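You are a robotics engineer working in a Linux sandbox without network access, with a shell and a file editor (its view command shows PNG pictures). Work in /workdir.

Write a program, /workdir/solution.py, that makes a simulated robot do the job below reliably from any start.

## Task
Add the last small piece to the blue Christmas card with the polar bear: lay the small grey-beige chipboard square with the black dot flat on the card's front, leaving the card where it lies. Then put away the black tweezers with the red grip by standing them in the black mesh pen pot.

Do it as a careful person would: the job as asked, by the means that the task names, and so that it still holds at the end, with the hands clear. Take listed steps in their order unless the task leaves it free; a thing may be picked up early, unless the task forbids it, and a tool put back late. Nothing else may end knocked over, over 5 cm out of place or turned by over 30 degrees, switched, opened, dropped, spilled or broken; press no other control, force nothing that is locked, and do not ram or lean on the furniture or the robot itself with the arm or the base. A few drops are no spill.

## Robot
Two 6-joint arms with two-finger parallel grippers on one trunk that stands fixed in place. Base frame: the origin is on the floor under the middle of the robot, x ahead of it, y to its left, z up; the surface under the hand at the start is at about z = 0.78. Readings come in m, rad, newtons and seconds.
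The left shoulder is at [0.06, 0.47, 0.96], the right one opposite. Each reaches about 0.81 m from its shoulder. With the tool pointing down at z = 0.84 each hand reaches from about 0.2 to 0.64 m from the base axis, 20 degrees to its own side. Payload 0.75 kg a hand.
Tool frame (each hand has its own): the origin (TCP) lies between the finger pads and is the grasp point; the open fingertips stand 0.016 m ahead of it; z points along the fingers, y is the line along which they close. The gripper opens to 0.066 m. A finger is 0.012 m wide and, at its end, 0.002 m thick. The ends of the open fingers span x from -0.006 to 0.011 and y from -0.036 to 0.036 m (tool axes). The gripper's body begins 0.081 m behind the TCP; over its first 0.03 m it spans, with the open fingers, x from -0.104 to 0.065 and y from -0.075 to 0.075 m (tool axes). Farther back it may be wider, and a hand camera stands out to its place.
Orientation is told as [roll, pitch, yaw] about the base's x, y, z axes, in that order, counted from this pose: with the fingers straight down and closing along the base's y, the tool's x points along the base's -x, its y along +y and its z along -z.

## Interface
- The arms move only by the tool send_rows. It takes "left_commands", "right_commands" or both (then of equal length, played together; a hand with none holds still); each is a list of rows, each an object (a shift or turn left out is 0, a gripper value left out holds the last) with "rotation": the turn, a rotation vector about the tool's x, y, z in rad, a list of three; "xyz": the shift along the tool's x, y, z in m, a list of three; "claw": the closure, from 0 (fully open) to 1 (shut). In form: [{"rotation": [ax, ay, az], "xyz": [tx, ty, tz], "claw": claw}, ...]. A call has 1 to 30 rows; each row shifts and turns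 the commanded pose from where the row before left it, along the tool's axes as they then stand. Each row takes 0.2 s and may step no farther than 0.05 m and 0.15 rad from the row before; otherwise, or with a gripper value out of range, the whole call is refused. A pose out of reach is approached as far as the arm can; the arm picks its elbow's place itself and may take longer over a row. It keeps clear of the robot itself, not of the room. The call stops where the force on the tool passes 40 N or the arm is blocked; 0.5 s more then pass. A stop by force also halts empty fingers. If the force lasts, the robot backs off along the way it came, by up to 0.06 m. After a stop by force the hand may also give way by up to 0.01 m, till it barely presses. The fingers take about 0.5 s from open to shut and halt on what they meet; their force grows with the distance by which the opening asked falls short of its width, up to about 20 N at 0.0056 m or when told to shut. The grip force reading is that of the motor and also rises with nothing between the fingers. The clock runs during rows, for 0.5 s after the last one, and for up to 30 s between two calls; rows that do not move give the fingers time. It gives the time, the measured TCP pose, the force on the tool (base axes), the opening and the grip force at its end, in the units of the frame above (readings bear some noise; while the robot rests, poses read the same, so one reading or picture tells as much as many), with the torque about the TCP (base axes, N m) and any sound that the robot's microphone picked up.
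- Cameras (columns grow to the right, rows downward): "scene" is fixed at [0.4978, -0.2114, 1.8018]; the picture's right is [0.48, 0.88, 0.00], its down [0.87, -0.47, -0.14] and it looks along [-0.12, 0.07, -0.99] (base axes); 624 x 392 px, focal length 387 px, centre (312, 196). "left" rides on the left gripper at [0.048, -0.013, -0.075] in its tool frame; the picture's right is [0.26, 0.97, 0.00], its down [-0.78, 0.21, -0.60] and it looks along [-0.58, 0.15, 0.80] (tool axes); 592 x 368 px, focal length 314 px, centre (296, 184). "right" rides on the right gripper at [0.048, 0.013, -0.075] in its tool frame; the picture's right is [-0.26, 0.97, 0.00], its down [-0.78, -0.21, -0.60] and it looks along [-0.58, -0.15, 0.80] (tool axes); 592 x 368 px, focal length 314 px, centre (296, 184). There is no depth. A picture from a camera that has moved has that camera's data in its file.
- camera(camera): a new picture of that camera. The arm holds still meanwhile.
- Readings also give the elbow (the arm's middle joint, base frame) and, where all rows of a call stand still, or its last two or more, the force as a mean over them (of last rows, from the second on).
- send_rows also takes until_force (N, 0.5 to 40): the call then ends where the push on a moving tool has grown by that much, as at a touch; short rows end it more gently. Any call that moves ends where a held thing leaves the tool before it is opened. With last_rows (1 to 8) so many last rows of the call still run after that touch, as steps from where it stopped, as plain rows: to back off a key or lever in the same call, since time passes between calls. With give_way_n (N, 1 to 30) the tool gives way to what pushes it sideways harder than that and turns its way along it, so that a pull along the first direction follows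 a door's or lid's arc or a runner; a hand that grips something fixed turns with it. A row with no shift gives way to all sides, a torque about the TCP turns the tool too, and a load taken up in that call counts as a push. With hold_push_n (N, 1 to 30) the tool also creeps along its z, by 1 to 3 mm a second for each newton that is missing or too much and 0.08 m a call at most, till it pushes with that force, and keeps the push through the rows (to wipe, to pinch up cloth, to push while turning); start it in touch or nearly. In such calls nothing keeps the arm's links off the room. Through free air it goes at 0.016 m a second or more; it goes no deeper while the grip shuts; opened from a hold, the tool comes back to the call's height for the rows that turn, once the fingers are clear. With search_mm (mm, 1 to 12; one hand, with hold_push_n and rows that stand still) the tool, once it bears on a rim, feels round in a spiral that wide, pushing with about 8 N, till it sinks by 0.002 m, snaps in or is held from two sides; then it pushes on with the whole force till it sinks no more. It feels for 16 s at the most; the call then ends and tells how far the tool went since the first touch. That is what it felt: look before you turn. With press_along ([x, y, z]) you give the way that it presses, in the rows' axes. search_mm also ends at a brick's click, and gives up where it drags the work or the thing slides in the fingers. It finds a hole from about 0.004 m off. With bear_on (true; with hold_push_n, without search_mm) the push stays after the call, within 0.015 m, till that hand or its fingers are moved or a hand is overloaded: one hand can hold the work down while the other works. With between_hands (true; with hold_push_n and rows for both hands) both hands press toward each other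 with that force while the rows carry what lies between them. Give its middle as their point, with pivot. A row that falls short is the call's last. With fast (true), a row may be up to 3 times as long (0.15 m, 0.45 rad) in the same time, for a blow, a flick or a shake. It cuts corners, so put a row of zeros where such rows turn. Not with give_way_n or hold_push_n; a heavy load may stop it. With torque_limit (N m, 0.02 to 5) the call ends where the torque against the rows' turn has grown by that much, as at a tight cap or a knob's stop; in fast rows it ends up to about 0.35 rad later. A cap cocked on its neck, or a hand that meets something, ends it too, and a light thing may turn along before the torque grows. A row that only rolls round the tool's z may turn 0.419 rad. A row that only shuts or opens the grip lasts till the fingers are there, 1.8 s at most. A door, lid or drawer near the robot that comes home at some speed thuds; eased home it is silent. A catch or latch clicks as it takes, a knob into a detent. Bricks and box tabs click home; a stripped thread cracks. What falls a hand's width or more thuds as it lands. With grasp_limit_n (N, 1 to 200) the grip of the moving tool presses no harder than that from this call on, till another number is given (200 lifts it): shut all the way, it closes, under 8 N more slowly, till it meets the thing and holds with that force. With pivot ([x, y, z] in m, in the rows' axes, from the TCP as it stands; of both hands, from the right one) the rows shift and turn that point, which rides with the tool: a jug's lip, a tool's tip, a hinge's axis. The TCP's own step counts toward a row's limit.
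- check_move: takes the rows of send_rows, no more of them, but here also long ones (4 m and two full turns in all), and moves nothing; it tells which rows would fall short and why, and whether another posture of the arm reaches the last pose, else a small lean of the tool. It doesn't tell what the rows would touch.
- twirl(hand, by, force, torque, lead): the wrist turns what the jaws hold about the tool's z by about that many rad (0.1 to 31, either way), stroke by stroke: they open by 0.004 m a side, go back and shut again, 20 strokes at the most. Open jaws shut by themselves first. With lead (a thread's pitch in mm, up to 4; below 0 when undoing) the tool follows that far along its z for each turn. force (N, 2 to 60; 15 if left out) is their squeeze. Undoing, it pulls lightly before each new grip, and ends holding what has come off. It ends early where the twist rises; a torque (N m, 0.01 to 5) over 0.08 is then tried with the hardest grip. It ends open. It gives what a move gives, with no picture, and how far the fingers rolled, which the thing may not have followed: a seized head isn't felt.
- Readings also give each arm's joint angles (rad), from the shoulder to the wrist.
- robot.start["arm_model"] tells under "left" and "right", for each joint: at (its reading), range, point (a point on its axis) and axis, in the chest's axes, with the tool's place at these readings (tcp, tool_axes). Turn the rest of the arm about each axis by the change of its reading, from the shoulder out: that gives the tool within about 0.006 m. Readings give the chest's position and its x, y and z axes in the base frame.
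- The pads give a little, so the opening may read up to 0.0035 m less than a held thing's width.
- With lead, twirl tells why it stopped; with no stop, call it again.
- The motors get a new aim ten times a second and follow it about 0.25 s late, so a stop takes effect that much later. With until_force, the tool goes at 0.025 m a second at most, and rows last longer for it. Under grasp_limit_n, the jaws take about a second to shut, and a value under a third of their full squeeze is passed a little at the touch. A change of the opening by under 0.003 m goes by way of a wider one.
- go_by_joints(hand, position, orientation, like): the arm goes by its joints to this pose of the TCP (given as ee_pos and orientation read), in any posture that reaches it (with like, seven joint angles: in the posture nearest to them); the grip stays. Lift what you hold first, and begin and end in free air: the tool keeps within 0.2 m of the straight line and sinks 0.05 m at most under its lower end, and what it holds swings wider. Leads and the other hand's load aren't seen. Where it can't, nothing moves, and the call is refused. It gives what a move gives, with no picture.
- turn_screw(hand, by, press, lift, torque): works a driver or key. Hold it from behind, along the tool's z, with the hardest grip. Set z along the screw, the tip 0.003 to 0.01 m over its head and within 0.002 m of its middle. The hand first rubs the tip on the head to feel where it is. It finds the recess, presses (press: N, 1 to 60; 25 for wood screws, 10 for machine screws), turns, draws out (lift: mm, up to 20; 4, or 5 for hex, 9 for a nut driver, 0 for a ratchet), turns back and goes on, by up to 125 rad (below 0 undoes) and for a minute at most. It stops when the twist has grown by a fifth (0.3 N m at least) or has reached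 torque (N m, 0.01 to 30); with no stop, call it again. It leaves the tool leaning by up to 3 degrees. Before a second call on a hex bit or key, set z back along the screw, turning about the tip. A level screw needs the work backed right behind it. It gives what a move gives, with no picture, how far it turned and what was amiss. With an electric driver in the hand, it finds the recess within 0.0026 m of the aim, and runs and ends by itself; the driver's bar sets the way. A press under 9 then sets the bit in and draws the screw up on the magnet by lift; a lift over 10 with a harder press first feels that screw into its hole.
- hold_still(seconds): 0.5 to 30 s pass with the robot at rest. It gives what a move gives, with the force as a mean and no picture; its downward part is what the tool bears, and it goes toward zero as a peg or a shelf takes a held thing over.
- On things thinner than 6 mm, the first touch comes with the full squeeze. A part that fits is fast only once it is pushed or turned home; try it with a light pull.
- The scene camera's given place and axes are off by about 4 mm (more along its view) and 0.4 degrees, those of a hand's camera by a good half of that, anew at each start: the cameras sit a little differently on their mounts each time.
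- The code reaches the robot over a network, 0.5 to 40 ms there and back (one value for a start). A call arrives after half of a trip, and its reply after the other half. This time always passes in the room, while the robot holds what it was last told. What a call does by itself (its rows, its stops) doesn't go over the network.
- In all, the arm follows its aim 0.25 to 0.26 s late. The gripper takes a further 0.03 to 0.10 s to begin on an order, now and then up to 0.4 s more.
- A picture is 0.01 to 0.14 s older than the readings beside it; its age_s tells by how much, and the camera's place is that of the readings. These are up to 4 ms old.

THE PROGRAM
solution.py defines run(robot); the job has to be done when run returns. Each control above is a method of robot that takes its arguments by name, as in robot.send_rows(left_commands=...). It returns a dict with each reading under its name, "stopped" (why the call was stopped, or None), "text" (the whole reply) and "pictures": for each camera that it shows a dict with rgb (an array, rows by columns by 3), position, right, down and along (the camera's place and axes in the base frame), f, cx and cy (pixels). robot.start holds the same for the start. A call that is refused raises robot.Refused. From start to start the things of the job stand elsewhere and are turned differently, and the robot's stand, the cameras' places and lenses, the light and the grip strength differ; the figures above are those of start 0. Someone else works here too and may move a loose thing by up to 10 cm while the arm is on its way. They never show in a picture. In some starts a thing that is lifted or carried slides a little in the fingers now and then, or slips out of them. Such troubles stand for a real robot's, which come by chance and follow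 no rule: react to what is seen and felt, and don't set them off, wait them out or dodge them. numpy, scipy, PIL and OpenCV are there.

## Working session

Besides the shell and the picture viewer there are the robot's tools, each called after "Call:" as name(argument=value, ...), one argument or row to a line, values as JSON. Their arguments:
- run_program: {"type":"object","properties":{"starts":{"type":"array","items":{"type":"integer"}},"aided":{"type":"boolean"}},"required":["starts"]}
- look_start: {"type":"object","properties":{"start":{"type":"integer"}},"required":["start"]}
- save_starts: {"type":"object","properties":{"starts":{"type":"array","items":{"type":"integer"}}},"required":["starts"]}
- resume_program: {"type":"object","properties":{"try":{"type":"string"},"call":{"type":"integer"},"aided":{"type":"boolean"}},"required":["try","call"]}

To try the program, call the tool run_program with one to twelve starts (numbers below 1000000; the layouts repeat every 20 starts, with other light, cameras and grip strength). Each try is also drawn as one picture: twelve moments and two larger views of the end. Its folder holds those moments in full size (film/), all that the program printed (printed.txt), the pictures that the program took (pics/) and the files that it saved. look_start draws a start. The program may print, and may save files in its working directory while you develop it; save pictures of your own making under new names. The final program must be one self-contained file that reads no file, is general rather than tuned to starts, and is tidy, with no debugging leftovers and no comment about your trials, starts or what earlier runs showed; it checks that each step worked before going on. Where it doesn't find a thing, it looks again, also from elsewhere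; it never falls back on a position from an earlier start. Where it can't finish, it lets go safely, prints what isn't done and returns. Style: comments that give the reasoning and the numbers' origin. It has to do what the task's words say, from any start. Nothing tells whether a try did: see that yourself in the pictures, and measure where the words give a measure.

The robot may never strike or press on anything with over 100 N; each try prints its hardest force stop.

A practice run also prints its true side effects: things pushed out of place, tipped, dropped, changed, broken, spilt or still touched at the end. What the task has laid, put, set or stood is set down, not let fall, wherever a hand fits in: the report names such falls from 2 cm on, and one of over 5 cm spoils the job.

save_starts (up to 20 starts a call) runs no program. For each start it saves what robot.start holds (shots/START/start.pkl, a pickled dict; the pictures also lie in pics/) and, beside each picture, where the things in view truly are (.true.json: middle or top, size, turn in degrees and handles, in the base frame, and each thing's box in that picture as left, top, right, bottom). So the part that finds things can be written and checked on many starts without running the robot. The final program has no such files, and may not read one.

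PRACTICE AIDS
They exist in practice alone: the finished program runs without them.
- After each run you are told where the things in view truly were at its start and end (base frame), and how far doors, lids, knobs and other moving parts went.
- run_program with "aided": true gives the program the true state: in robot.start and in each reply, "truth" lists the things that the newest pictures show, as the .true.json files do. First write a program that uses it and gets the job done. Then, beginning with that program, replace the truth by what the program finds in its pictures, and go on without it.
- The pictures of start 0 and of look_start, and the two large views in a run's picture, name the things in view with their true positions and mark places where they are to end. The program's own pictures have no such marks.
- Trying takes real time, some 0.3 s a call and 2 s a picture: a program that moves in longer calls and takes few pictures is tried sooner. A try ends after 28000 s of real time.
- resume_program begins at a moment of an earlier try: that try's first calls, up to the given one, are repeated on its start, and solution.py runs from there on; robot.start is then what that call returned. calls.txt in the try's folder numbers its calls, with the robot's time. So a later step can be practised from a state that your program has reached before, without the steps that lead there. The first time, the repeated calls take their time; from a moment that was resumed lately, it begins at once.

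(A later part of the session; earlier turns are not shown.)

Call:
run_program(
  starts=[112,113,114,115,116,117,118,119,120,121,122,123],
  aided=true,
)

```text
start 112: the program ran to its end; ended at 121 s after 68 calls; force stops 0; side effects: none; picture: runs/029_start112/film.png
truly, at the start (base frame, m): chipboard square middle [0.388, 0.224, 0.781], turned 176.0 degrees; tweezers middle [0.688, -0.189, 0.791], turned -99.0 degrees; pen pot middle [0.406, -0.375, 0.829], turned -6.0 degrees; ribbon bow middle [0.375, -0.032, 0.786], turned to -0.0 degrees (shut -4.0, open 60.0); card front middle [0.387, -0.004, 0.782], turned to -0.0 degrees (shut 0.0, open 172.0); ribbon bow middle [0.375, -0.063, 0.783], turned to -4.5 degrees (shut -9.0, open 60.0); wax pick middle [0.587, 0.013, 0.79], turned 99.0 degrees
truly, at the end (base frame, m): chipboard square middle [0.378, 0.013, 0.785], turned 160.0 degrees; tweezers middle [0.385, -0.386, 0.84], turned -148.0 degrees; pen pot middle [0.406, -0.375, 0.829], turned -6.0 degrees; tweezer grip middle [0.387, -0.385, 0.849], turned to -0.0 degrees (shut 0.0, open 4.0); card offcut middle [0.525, 0.594, 0.784], turned -95.0 degrees; card offcut middle [0.525, 0.618, 0.784], turned -91.0 degrees; scrap tray middle [0.525, 0.63, 0.792], turned -90.0 degrees; card offcut middle [0.525, 0.642, 0.784], turned -87.0 degrees; card offcut middle [0.525, 0.666, 0.784], turned -83.0 degrees
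truly, parts that move: ribbon bow turns from -4 (shut) to 60 (open) degrees: -0 at the start, -3.7 to -0 on the way, -3.5 at the end; card front turns from 0 (shut) to 172 (open) degrees: -0 at the start, -0 to -0 on the way, -0 at the end; ribbon bow turns from -9 (shut) to 60 (open) degrees: -4.5 at the start, -4.5 to -4 on the way, -4 at the end; tweezer grip turns from 0 (shut) to 4 (open) degrees: -0 at the start, -0 to -0 on the way, -0 at the end; sequin box lid turns from 0 (shut) to 150 (open) degrees: -0 at the start, -0 to -0 on the way, -0 at the end; ribbon bow turns from -9 (shut) to 60 (open) degrees: -4.3 at the start, -4.5 to -4.3 on the way, -4.5 at the end; ribbon bow turns from -9 (shut) to 60 (open) degrees: -4.5 at the start, -4.5 to -4.5 on the way, -4.5 at the end

start 113: the program ran to its end; ended at 120 s after 71 calls; force stops 0; side effects: none; picture: runs/029_start113/film.png
truly, at the start (base frame, m): chipboard square middle [0.378, 0.184, 0.781], turned -26.0 degrees; tweezers middle [0.688, -0.189, 0.791], turned -99.0 degrees; pen pot middle [0.393, -0.297, 0.829], turned 166.0 degrees; ribbon bow middle [0.321, 0.051, 0.783], turned to -4.5 degrees (shut -9.0, open 60.0); ribbon bow middle [0.351, 0.056, 0.786], turned to -0.0 degrees (shut -4.0, open 60.0); card front middle [0.381, 0.048, 0.782], turned to -0.0 degrees (shut 0.0, open 172.0); wax pick middle [0.587, 0.013, 0.79], turned 99.0 degrees; feathery paper snowflake middle [0.637, -0.182, 0.786], turned -72.0 degrees; pick cap middle [0.641, -0.229, 0.791], turned 69.0 degrees; pointed paper snowflake middle [0.608, -0.33, 0.786], turned -82.0 degrees; pointed paper snowflake middle [0.661, -0.228, 0.786], turned -70.0 degrees
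truly, at the end (base frame, m): chipboard square middle [0.395, 0.058, 0.785], turned -16.0 degrees; tweezers middle [0.374, -0.297, 0.837], turned -151.0 degrees; pen pot middle [0.393, -0.297, 0.829], turned 165.0 degrees; tweezer grip middle [0.376, -0.299, 0.845], turned to -0.0 degrees (shut 0.0, open 4.0); card offcut middle [0.525, 0.594, 0.784], turned -95.0 degrees; card offcut middle [0.525, 0.618, 0.784], turned -91.0 degrees; scrap tray middle [0.525, 0.63, 0.792], turned -90.0 degrees; card offcut middle [0.525, 0.642, 0.784], turned -87.0 degrees; card offcut middle [0.525, 0.666, 0.784], turned -83.0 degrees
truly, parts that move: ribbon bow turns from -9 (shut) to 60 (open) degrees: -4.5 at the start, -4.5 to -4.1 on the way, -4.2 at the end; ribbon bow turns from -4 (shut) to 60 (open) degrees: -0 at the start, -3.8 to -0 on the way, -3.6 at the end; card front turns from 0 (shut) to 172 (open) degrees: -0 at the start, -0 to -0 on the way, -0 at the end; tweezer grip turns from 0 (shut) to 4 (open) degrees: -0 at the start, -0 to -0 on the way, -0 at the end; sequin box lid turns from 0 (shut) to 150 (open) degrees: -0 at the start, -0 to -0 on the way, -0 at the end; ribbon bow turns from -9 (shut) to 60 (open) degrees: -4.5 at the start, -4.5 to -4.5 on the way, -4.5 at the end; ribbon bow turns from -4 (shut) to 60 (open) degrees: -3.6 at the start, -3.6 to -3.6 on the way, -3.6 at the end

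start 114: the program ran to its end; ended at 122 s after 70 calls; force stops 0; side effects: none; picture: runs/029_start114/film.png
truly, at the start (base frame, m): chipboard square middle [0.381, 0.2, 0.781], turned 156.0 degrees; tweezers middle [0.688, -0.189, 0.791], turned -99.0 degrees; pen pot middle [0.363, -0.388, 0.829], turned -135.0 degrees; ribbon bow middle [0.356, 0.071, 0.783], turned to -4.5 degrees (shut -9.0, open 60.0); ribbon bow middle [0.369, 0.043, 0.786], turned to -0.0 degrees (shut -4.0, open 60.0); card front middle [0.371, 0.012, 0.782], turned to -0.0 degrees (shut 0.0, open 172.0); wax pick middle [0.587, 0.013, 0.79], turned 99.0 degrees; pointed paper snowflake middle [0.608, -0.33, 0.786], turned -82.0 degrees; pick cap middle [0.641, -0.23, 0.791], turned 69.0 degrees; feathery paper snowflake middle [0.637, -0.182, 0.786], turned -72.0 degrees
truly, at the end (base frame, m): chipboard square middle [0.386, 0.002, 0.785], turned 96.0 degrees; tweezers middle [0.354, -0.386, 0.831], turned -121.0 degrees; pen pot middle [0.363, -0.388, 0.829], turned -135.0 degrees; tweezer grip middle [0.357, -0.39, 0.838], turned to -0.0 degrees (shut 0.0, open 4.0); card offcut middle [0.525, 0.594, 0.784], turned -95.0 degrees; card offcut middle [0.525, 0.618, 0.784], turned -91.0 degrees; scrap tray middle [0.525, 0.63, 0.792], turned -90.0 degrees; card offcut middle [0.525, 0.642, 0.784], turned -87.0 degrees; card offcut middle [0.525, 0.666, 0.784], turned -83.0 degrees
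truly, parts that move: ribbon bow turns from -9 (shut) to 60 (open) degrees: -4.5 at the start, -4.5 to -4.3 on the way, -4.5 at the end; ribbon bow turns from -4 (shut) to 60 (open) degrees: -0 at the start, -3.4 to -0 on the way, -3.1 at the end; card front turns from 0 (shut) to 172 (open) degrees: -0 at the start, -0 to -0 on the way, -0 at the end; tweezer grip turns from 0 (shut) to 4 (open) degrees: -0 at the start, -0 to -0 on the way, -0 at the end; sequin box lid turns from 0 (shut) to 150 (open) degrees: -0 at the start, -0 to -0 on the way, -0 at the end

start 115: the program ran to its end; ended at 120 s after 70 calls; force stops 0; side effects: none; picture: runs/029_start115/film.png
truly, at the start (base frame, m): chipboard square middle [0.376, 0.131, 0.781], turned -87.0 degrees; tweezers middle [0.688, -0.189, 0.791], turned -99.0 degrees; pen pot middle [0.325, -0.316, 0.829], turned -51.0 degrees; ribbon bow middle [0.356, -0.03, 0.786], turned to -0.0 degrees (shut -4.0, open 60.0); ribbon bow middle [0.336, -0.053, 0.783], turned to -4.5 degrees (shut -9.0, open 60.0); card front middle [0.384, -0.017, 0.782], turned to -0.0 degrees (shut 0.0, open 172.0); wax pick middle [0.587, 0.013, 0.79], turned 99.0 degrees; pointed paper snowflake middle [0.608, -0.33, 0.786], turned -82.0 degrees; pick cap middle [0.641, -0.23, 0.791], turned 69.0 degrees; feathery paper snowflake middle [0.637, -0.182, 0.786], turned -72.0 degrees
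truly, at the end (base frame, m): chipboard square middle [0.386, 0.001, 0.785], turned -60.0 degrees; tweezers middle [0.305, -0.32, 0.839], turned -150.0 degrees; pen pot middle [0.325, -0.316, 0.829], turned -51.0 degrees; tweezer grip middle [0.307, -0.32, 0.847], turned to -0.0 degrees (shut 0.0, open 4.0)
truly, parts that move: ribbon bow turns from -4 (shut) to 60 (open) degrees: -0 at the start, -4 to -0 on the way, -4 at the end; ribbon bow turns from -9 (shut) to 60 (open) degrees: -4.5 at the start, -4.5 to -4.1 on the way, -4.5 at the end; card front turns from 0 (shut) to 172 (open) degrees: -0 at the start, -0 to -0 on the way, -0 at the end; tweezer grip turns from 0 (shut) to 4 (open) degrees: -0 at the start, -0 to -0 on the way, -0 at the end; sequin box lid turns from 0 (shut) to 150 (open) degrees: -0 at the start, -0 to -0 on the way, -0 at the end

start 116: the program ran to its end; ended at 124 s after 67 calls; force stops 0; side effects: none; picture: runs/029_start116/film.png
truly, at the start (base frame, m): chipboard square middle [0.395, 0.216, 0.781], turned 119.0 degrees; tweezers middle [0.688, -0.139, 0.791], turned -99.0 degrees; pen pot middle [0.413, -0.351, 0.829], turned 176.0 degrees; card front middle [0.403, 0.032, 0.782], turned to -0.0 degrees (shut 0.0, open 172.0); ribbon bow middle [0.428, 0.013, 0.786], turned to -0.0 degrees (shut -4.0, open 60.0); ribbon bow middle [0.457, 0.005, 0.783], turned to -4.5 degrees (shut -9.0, open 60.0); pointed paper snowflake middle [0.608, -0.28, 0.786], turned -82.0 degrees; pick cap middle [0.641, -0.179, 0.791], turned 69.0 degrees; wax pick middle [0.587, 0.063, 0.79], turned 99.0 degrees; feathery paper snowflake middle [0.637, -0.132, 0.786], turned -72.0 degrees; pointed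 paper snowflake middle [0.661, -0.178, 0.786], turned -70.0 degrees; tweezer grip middle [0.686, -0.146, 0.796], turned to -0.0 degrees (shut 0.0, open 4.0)
truly, at the end (base frame, m): chipboard square middle [0.389, 0.029, 0.785], turned 51.0 degrees; tweezers middle [0.387, -0.36, 0.841], turned -138.0 degrees; pen pot middle [0.413, -0.351, 0.829], turned 176.0 degrees; tweezer grip middle [0.39, -0.36, 0.85], turned to -0.0 degrees (shut 0.0, open 4.0); card offcut middle [0.525, 0.644, 0.784], turned -95.0 degrees; card offcut middle [0.525, 0.668, 0.784], turned -91.0 degrees; scrap tray middle [0.525, 0.68, 0.792], turned -90.0 degrees
truly, parts that move: card front turns from 0 (shut) to 172 (open) degrees: -0 at the start, -0 to -0 on the way, -0 at the end; ribbon bow turns from -4 (shut) to 60 (open) degrees: -0 at the start, -0 to -0 on the way, -0 at the end; ribbon bow turns from -9 (shut) to 60 (open) degrees: -4.5 at the start, -4.5 to -4.5 on the way, -4.5 at the end; tweezer grip turns from 0 (shut) to 4 (open) degrees: -0 at the start, -0 to -0 on the way, -0 at the end; sequin box lid turns from 0 (shut) to 150 (open) degrees: -0 at the start, -0 to -0 on the way, -0 at the end; ribbon bow turns from -4 (shut) to 60 (open) degrees: -3.2 at the start, -3.2 to -3.2 on the way, -3.2 at the end; ribbon bow turns from -9 (shut) to 60 (open) degrees: -4.2 at the start, -4.2 to -4.2 on the way, -4.2 at the end; ribbon bow turns from -4 (shut) to 60 (open) degrees: -3.2 at the start, -3.6 to -0.2 on the way, -3.6 at the end

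start 117: the program ran to its end; ended at 123 s after 68 calls; force stops 0; side effects: none; picture: runs/029_start117/film.png
truly, at the start (base frame, m): chipboard square middle [0.384, 0.159, 0.781], turned 25.0 degrees; tweezers middle [0.688, -0.189, 0.791], turned -99.0 degrees; pen pot middle [0.371, -0.299, 0.829], turned -89.0 degrees; card front middle [0.381, -0.073, 0.782], turned to -0.0 degrees (shut 0.0, open 172.0); ribbon bow middle [0.41, -0.061, 0.786], turned to -0.0 degrees (shut -4.0, open 60.0); ribbon bow middle [0.431, -0.039, 0.783], turned to -4.5 degrees (shut -9.0, open 60.0); wax pick middle [0.587, 0.013, 0.79], turned 99.0 degrees; pointed paper snowflake middle [0.608, -0.33, 0.786], turned -82.0 degrees; pick cap middle [0.641, -0.23, 0.791], turned 69.0 degrees; feathery paper snowflake middle [0.637, -0.182, 0.786], turned -72.0 degrees; pointed paper snowflake middle [0.661, -0.228, 0.786], turned -70.0 degrees
truly, at the end (base frame, m): chipboard square middle [0.368, -0.081, 0.785], turned -69.0 degrees; tweezers middle [0.352, -0.303, 0.838], turned -151.0 degrees; pen pot middle [0.371, -0.299, 0.829], turned -89.0 degrees; tweezer grip middle [0.354, -0.304, 0.846], turned to -0.0 degrees (shut 0.0, open 4.0)
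truly, parts that move: card front turns from 0 (shut) to 172 (open) degrees: -0 at the start, -0 to -0 on the way, -0 at the end; ribbon bow turns from -4 (shut) to 60 (open) degrees: -0 at the start, -0 to -0 on the way, 0 at the end; ribbon bow turns from -9 (shut) to 60 (open) degrees: -4.5 at the start, -4.5 to -4.5 on the way, -4.5 at the end; tweezer grip turns from 0 (shut) to 4 (open) degrees: -0 at the start, -0 to 0.5 on the way, -0 at the end; sequin box lid turns from 0 (shut) to 150 (open) degrees: -0 at the start, -0 to -0 on the way, -0 at the end; ribbon bow turns from -4 (shut) to 60 (open) degrees: 0.1 at the start, 0.1 to 0.2 on the way, 0.2 at the end; ribbon bow turns from -9 (shut) to 60 (open) degrees: -4.4 at the start, -4.5 to -4.2 on the way, -4.5 at the end; ribbon bow turns from -4 (shut) to 60 (open) degrees: -0 at the start, -0 to -0 on the way, -0 at the end

start 118: the program ran to its end; ended at 123 s after 69 calls; force stops 0; side effects: none; picture: runs/029_start118/film.png
truly, at the start (base frame, m): chipboard square middle [0.408, 0.212, 0.781], turned -2.0 degrees; tweezers middle [0.688, -0.189, 0.791], turned -99.0 degrees; pen pot middle [0.365, -0.4, 0.829], turned -131.0 degrees; ribbon bow middle [0.34, 0.003, 0.783], turned to -4.5 degrees (shut -9.0, open 60.0); ribbon bow middle [0.37, 0.005, 0.786], turned to -0.0 degrees (shut -4.0, open 60.0); card front middle [0.399, -0.006, 0.782], turned to -0.0 degrees (shut 0.0, open 172.0); wax pick middle [0.587, 0.013, 0.79], turned 99.0 degrees; feathery paper snowflake middle [0.637, -0.182, 0.786], turned -72.0 degrees; pick cap middle [0.641, -0.229, 0.791], turned 69.0 degrees; pointed paper snowflake middle [0.608, -0.33, 0.786], turned -82.0 degrees
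truly, at the end (base frame, m): chipboard square middle [0.411, 0.0, 0.785], turned -18.0 degrees; tweezers middle [0.359, -0.398, 0.831], turned -133.0 degrees; pen pot middle [0.365, -0.4, 0.829], turned -131.0 degrees; tweezer grip middle [0.361, -0.403, 0.838], turned to -0.0 degrees (shut 0.0, open 4.0); card offcut middle [0.525, 0.594, 0.784], turned -95.0 degrees; card offcut middle [0.525, 0.618, 0.784], turned -91.0 degrees; scrap tray middle [0.525, 0.63, 0.792], turned -90.0 degrees; card offcut middle [0.525, 0.642, 0.784], turned -87.0 degrees; card offcut middle [0.525, 0.666, 0.784], turned -83.0 degrees
truly, parts that move: ribbon bow turns from -9 (shut) to 60 (open) degrees: -4.5 at the start, -4.5 to -4 on the way, -4.5 at the end; ribbon bow turns from -4 (shut) to 60 (open) degrees: -0 at the start, -3.9 to -0 on the way, -3.9 at the end; card front turns from 0 (shut) to 172 (open) degrees: -0 at the start, -0 to -0 on the way, -0 at the end; tweezer grip turns from 0 (shut) to 4 (open) degrees: -0 at the start, -0 to 0.2 on the way, -0 at the end; sequin box lid turns from 0 (shut) to 150 (open) degrees: -0 at the start, -0 to -0 on the way, -0 at the end; ribbon bow turns from -9 (shut) to 60 (open) degrees: -4.3 at the start, -4.3 to -4.3 on the way, -4.3 at the end

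start 119: the program ran to its end; ended at 178 s after 97 calls; force stops 0; side effects: none; picture: runs/029_start119/film.png
truly, at the start (base frame, m): chipboard square middle [0.377, 0.17, 0.781], turned 31.0 degrees; tweezers middle [0.688, -0.189, 0.791], turned -99.0 degrees; pen pot middle [0.425, -0.243, 0.829], turned 155.0 degrees; card front middle [0.395, -0.04, 0.782], turned to -0.0 degrees (shut 0.0, open 172.0); ribbon bow middle [0.424, -0.053, 0.786], turned to -0.0 degrees (shut -4.0, open 60.0); ribbon bow middle [0.454, -0.054, 0.783], turned to -4.5 degrees (shut -9.0, open 60.0); pointed paper snowflake middle [0.608, -0.33, 0.786], turned -82.0 degrees; pick cap middle [0.641, -0.229, 0.791], turned 69.0 degrees; wax pick middle [0.587, 0.013, 0.79], turned 99.0 degrees; feathery paper snowflake middle [0.637, -0.182, 0.786], turned -72.0 degrees; pointed paper snowflake middle [0.661, -0.228, 0.786], turned -70.0 degrees; tweezer grip middle [0.686, -0.196, 0.796], turned to -0.0 degrees (shut 0.0, open 4.0)
truly, at the end (base frame, m): chipboard square middle [0.374, -0.05, 0.785], turned 55.0 degrees; christmas card middle [0.396, -0.038, 0.78], turned 157.0 degrees; tweezers middle [0.423, -0.238, 0.83], turned -179.0 degrees; pen pot middle [0.425, -0.243, 0.829], turned 155.0 degrees; tweezer grip middle [0.42, -0.243, 0.837], turned to -0.0 degrees (shut 0.0, open 4.0)
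truly, parts that move: card front turns from 0 (shut) to 172 (open) degrees: -0 at the start, -0 to -0 on the way, -0 at the end; ribbon bow turns from -4 (shut) to 60 (open) degrees: -0 at the start, -0 to 0.1 on the way, 0.1 at the end; ribbon bow turns from -9 (shut) to 60 (open) degrees: -4.5 at the start, -4.5 to -4.3 on the way, -4.5 at the end; tweezer grip turns from 0 (shut) to 4 (open) degrees: -0 at the start, -0 to 0.3 on the way, -0 at the end; sequin box lid turns from 0 (shut) to 150 (open) degrees: -0 at the start, -0 to -0 on the way, -0 at the end
Setback: stopped in row 2 (right hand): the held thing left the tool; the commanded pose is now the measured one

start 120: the program ran to its end; ended at 202 s after 117 calls; force stops 0; side effects: none; picture: runs/029_start120/film.png
truly, at the start (base frame, m): chipboard square middle [0.379, -0.01, 0.781], turned 29.0 degrees; tweezers middle [0.688, -0.189, 0.791], turned -99.0 degrees; pen pot middle [0.4, -0.276, 0.829], turned -44.0 degrees; ribbon bow middle [0.379, -0.196, 0.783], turned to -4.5 degrees (shut -9.0, open 60.0); ribbon bow middle [0.371, -0.167, 0.786], turned to -0.0 degrees (shut -4.0, open 60.0); card front middle [0.374, -0.136, 0.782], turned to -0.0 degrees (shut 0.0, open 172.0); wax pick middle [0.587, 0.013, 0.79], turned 99.0 degrees; pointed paper snowflake middle [0.608, -0.33, 0.786], turned -82.0 degrees; pick cap middle [0.641, -0.229, 0.791], turned 69.0 degrees; feathery paper snowflake middle [0.637, -0.182, 0.786], turned -72.0 degrees; pointed paper snowflake middle [0.661, -0.228, 0.786], turned -70.0 degrees
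truly, at the end (base frame, m): chipboard square middle [0.359, -0.125, 0.785], turned 89.0 degrees; tweezers middle [0.38, -0.269, 0.839], turned 168.0 degrees; pen pot middle [0.401, -0.275, 0.829], turned -43.0 degrees; tweezer grip middle [0.382, -0.271, 0.848], turned to -0.0 degrees (shut 0.0, open 4.0); card offcut middle [0.525, 0.594, 0.784], turned -95.0 degrees; card offcut middle [0.525, 0.618, 0.784], turned -91.0 degrees; scrap tray middle [0.525, 0.63, 0.792], turned -90.0 degrees; card offcut middle [0.525, 0.642, 0.784], turned -87.0 degrees; card offcut middle [0.525, 0.666, 0.784], turned -83.0 degrees
truly, parts that move: ribbon bow turns from -9 (shut) to 60 (open) degrees: -4.5 at the start, -4.5 to -4 on the way, -4.5 at the end; ribbon bow turns from -4 (shut) to 60 (open) degrees: -0 at the start, -3.5 to -0 on the way, -3.3 at the end; card front turns from 0 (shut) to 172 (open) degrees: -0 at the start, -0 to -0 on the way, -0 at the end; tweezer grip turns from 0 (shut) to 4 (open) degrees: -0 at the start, -0 to -0 on the way, -0 at the end; sequin box lid turns from 0 (shut) to 150 (open) degrees: -0 at the start, -0 to -0 on the way, -0 at the end; ribbon bow turns from -9 (shut) to 60 (open) degrees: -4.5 at the start, -4.5 to -4.5 on the way, -4.5 at the end
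Setback: the fingers are 0 mm apart and do not hold the square
Setback: stopped in row 7 (right hand): the held thing left the tool; the commanded pose is now the measured one

start 121: the program ran to its end; ended at 117 s after 67 calls; force stops 0; side effects: none; picture: runs/029_start121/film.png
truly, at the start (base frame, m): chipboard square middle [0.404, 0.144, 0.781], turned -39.0 degrees; tweezers middle [0.688, -0.189, 0.791], turned -99.0 degrees; pen pot middle [0.355, -0.306, 0.829], turned 70.0 degrees; card front middle [0.394, 0.001, 0.782], turned to -0.0 degrees (shut 0.0, open 172.0); ribbon bow middle [0.41, -0.025, 0.786], turned to -0.0 degrees (shut -4.0, open 60.0); ribbon bow middle [0.436, -0.042, 0.783], turned to -4.5 degrees (shut -9.0, open 60.0); wax pick middle [0.587, 0.013, 0.79], turned 99.0 degrees; pointed paper snowflake middle [0.608, -0.33, 0.786], turned -82.0 degrees; pick cap middle [0.641, -0.23, 0.791], turned 69.0 degrees; feathery paper snowflake middle [0.637, -0.182, 0.786], turned -72.0 degrees; pointed paper snowflake middle [0.661, -0.228, 0.786], turned -70.0 degrees
truly, at the end (base frame, m): chipboard square middle [0.371, 0.005, 0.785], turned -54.0 degrees; christmas card middle [0.395, 0.001, 0.78], turned 125.0 degrees; tweezers middle [0.333, -0.31, 0.84], turned -172.0 degrees; pen pot middle [0.356, -0.307, 0.829], turned 70.0 degrees; tweezer grip middle [0.335, -0.312, 0.848], turned to -0.0 degrees (shut 0.0, open 4.0); card offcut middle [0.525, 0.594, 0.784], turned -95.0 degrees; card offcut middle [0.525, 0.618, 0.784], turned -91.0 degrees; scrap tray middle [0.525, 0.63, 0.792], turned -90.0 degrees; card offcut middle [0.525, 0.642, 0.784], turned -87.0 degrees; card offcut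 middle [0.525, 0.666, 0.784], turned -83.0 degrees
truly, parts that move: card front turns from 0 (shut) to 172 (open) degrees: -0 at the start, -0 to -0 on the way, -0 at the end; ribbon bow turns from -4 (shut) to 60 (open) degrees: -0 at the start, -0 to -0 on the way, 0 at the end; ribbon bow turns from -9 (shut) to 60 (open) degrees: -4.5 at the start, -4.5 to -4.5 on the way, -4.5 at the end; tweezer grip turns from 0 (shut) to 4 (open) degrees: -0 at the start, -0 to -0 on the way, -0 at the end; sequin box lid turns from 0 (shut) to 150 (open) degrees: -0 at the start, -0 to -0 on the way, -0 at the end; ribbon bow turns from -9 (shut) to 60 (open) degrees: -4.1 at the start, -4.1 to -4.1 on the way, -4.1 at the end; ribbon bow turns from -4 (shut) to 60 (open) degrees: 0.1 at the start, 0.1 to 0.1 on the way, 0.1 at the end; ribbon bow turns from -9 (shut) to 60 (open) degrees: -3.8 at the start, -4.5 to -3.8 on the way, -4.5 at the end

start 122: the program ran to its end; ended at 111 s after 63 calls; force stops 0; side effects: none; picture: runs/029_start122/film.png
truly, at the start (base frame, m): chipboard square middle [0.391, 0.155, 0.781], turned 160.0 degrees; tweezers middle [0.688, -0.189, 0.791], turned -99.0 degrees; pen pot middle [0.365, -0.376, 0.829], turned -160.0 degrees; ribbon bow middle [0.366, -0.008, 0.786], turned to -0.0 degrees (shut -4.0, open 60.0); ribbon bow middle [0.341, -0.025, 0.783], turned to -4.5 degrees (shut -9.0, open 60.0); card front middle [0.396, -0.002, 0.782], turned to -0.0 degrees (shut 0.0, open 172.0); pointed paper snowflake middle [0.608, -0.33, 0.786], turned -82.0 degrees; gift tag middle [0.639, -0.505, 0.78], turned -94.0 degrees; wax pick middle [0.587, 0.013, 0.79], turned 99.0 degrees; tweezer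 grip middle [0.686, -0.196, 0.796], turned to -0.0 degrees (shut 0.0, open 4.0); glue bottle middle [0.73, -0.219, 0.811], turned 0.0 degrees; gift tag middle [0.687, -0.505, 0.78], turned -89.0 degrees; nozzle cap middle [0.728, -0.147, 0.811], turned -10.0 degrees
truly, at the end (base frame, m): chipboard square middle [0.403, 0.015, 0.785], turned 103.0 degrees; tweezers middle [0.342, -0.386, 0.841], turned -172.0 degrees; pen pot middle [0.365, -0.376, 0.829], turned -160.0 degrees; tweezer grip middle [0.345, -0.386, 0.849], turned to -0.0 degrees (shut 0.0, open 4.0)
truly, parts that move: ribbon bow turns from -4 (shut) to 60 (open) degrees: -0 at the start, -4 to -0 on the way, -4 at the end; ribbon bow turns from -9 (shut) to 60 (open) degrees: -4.5 at the start, -4.5 to -4 on the way, -4.5 at the end; card front turns from 0 (shut) to 172 (open) degrees: -0 at the start, -0 to -0 on the way, -0 at the end; tweezer grip turns from 0 (shut) to 4 (open) degrees: -0 at the start, -0 to -0 on the way, -0 at the end; sequin box lid turns from 0 (shut) to 150 (open) degrees: -0 at the start, -0 to -0 on the way, -0 at the end; ribbon bow turns from -9 (shut) to 60 (open) degrees: -4.5 at the start, -4.5 to -4.5 on the way, -4.5 at the end

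start 123: the program ran to its end; ended at 117 s after 65 calls; force stops 0; side effects: none; picture: runs/029_start123/film.png
truly, at the start (base frame, m): chipboard square middle [0.383, 0.049, 0.781], turned -1.0 degrees; tweezers middle [0.688, -0.189, 0.791], turned -99.0 degrees; pen pot middle [0.321, -0.287, 0.829], turned -111.0 degrees; card front middle [0.388, -0.069, 0.782], turned to -0.0 degrees (shut 0.0, open 172.0); ribbon bow middle [0.419, -0.066, 0.786], turned to -0.0 degrees (shut -4.0, open 60.0); ribbon bow middle [0.446, -0.051, 0.783], turned to -4.5 degrees (shut -9.0, open 60.0); wax pick middle [0.587, 0.013, 0.79], turned 99.0 degrees
truly, at the end (base frame, m): chipboard square middle [0.378, -0.079, 0.785], turned 21.0 degrees; christmas card middle [0.388, -0.067, 0.78], turned -172.0 degrees; tweezers middle [0.298, -0.293, 0.841], turned -157.0 degrees; pen pot middle [0.321, -0.287, 0.829], turned -111.0 degrees; tweezer grip middle [0.3, -0.292, 0.849], turned to -0.0 degrees (shut 0.0, open 4.0); card offcut middle [0.525, 0.594, 0.784], turned -95.0 degrees; card offcut middle [0.525, 0.618, 0.784], turned -91.0 degrees; scrap tray middle [0.525, 0.63, 0.792], turned -90.0 degrees; card offcut middle [0.525, 0.642, 0.784], turned -87.0 degrees; card offcut middle [0.525, 0.666, 0.784], turned -83.0 degrees
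truly, parts that move: card front turns from 0 (shut) to 172 (open) degrees: -0 at the start, -0 to -0 on the way, -0 at the end; ribbon bow turns from -4 (shut) to 60 (open) degrees: -0 at the start, -2.4 to -0 on the way, -2.4 at the end; ribbon bow turns from -9 (shut) to 60 (open) degrees: -4.5 at the start, -4.5 to -4.5 on the way, -4.5 at the end; ribbon bow turns from -4 (shut) to 60 (open) degrees: -0 at the start, -0 to -0 on the way, -0 at the end; tweezer grip turns from 0 (shut) to 4 (open) degrees: -0 at the start, -0 to -0 on the way, -0 at the end; sequin box lid turns from 0 (shut) to 150 (open) degrees: -0 at the start, -0 to -0 on the way, -0 at the end; ribbon bow turns from -9 (shut) to 60 (open) degrees: -4.2 at the start, -4.5 to -4.2 on the way, -4.5 at the end; ribbon bow turns from -4 (shut) to 60 (open) degrees: -0.1 at the start, -0.1 to -0 on the way, -0 at the end
```

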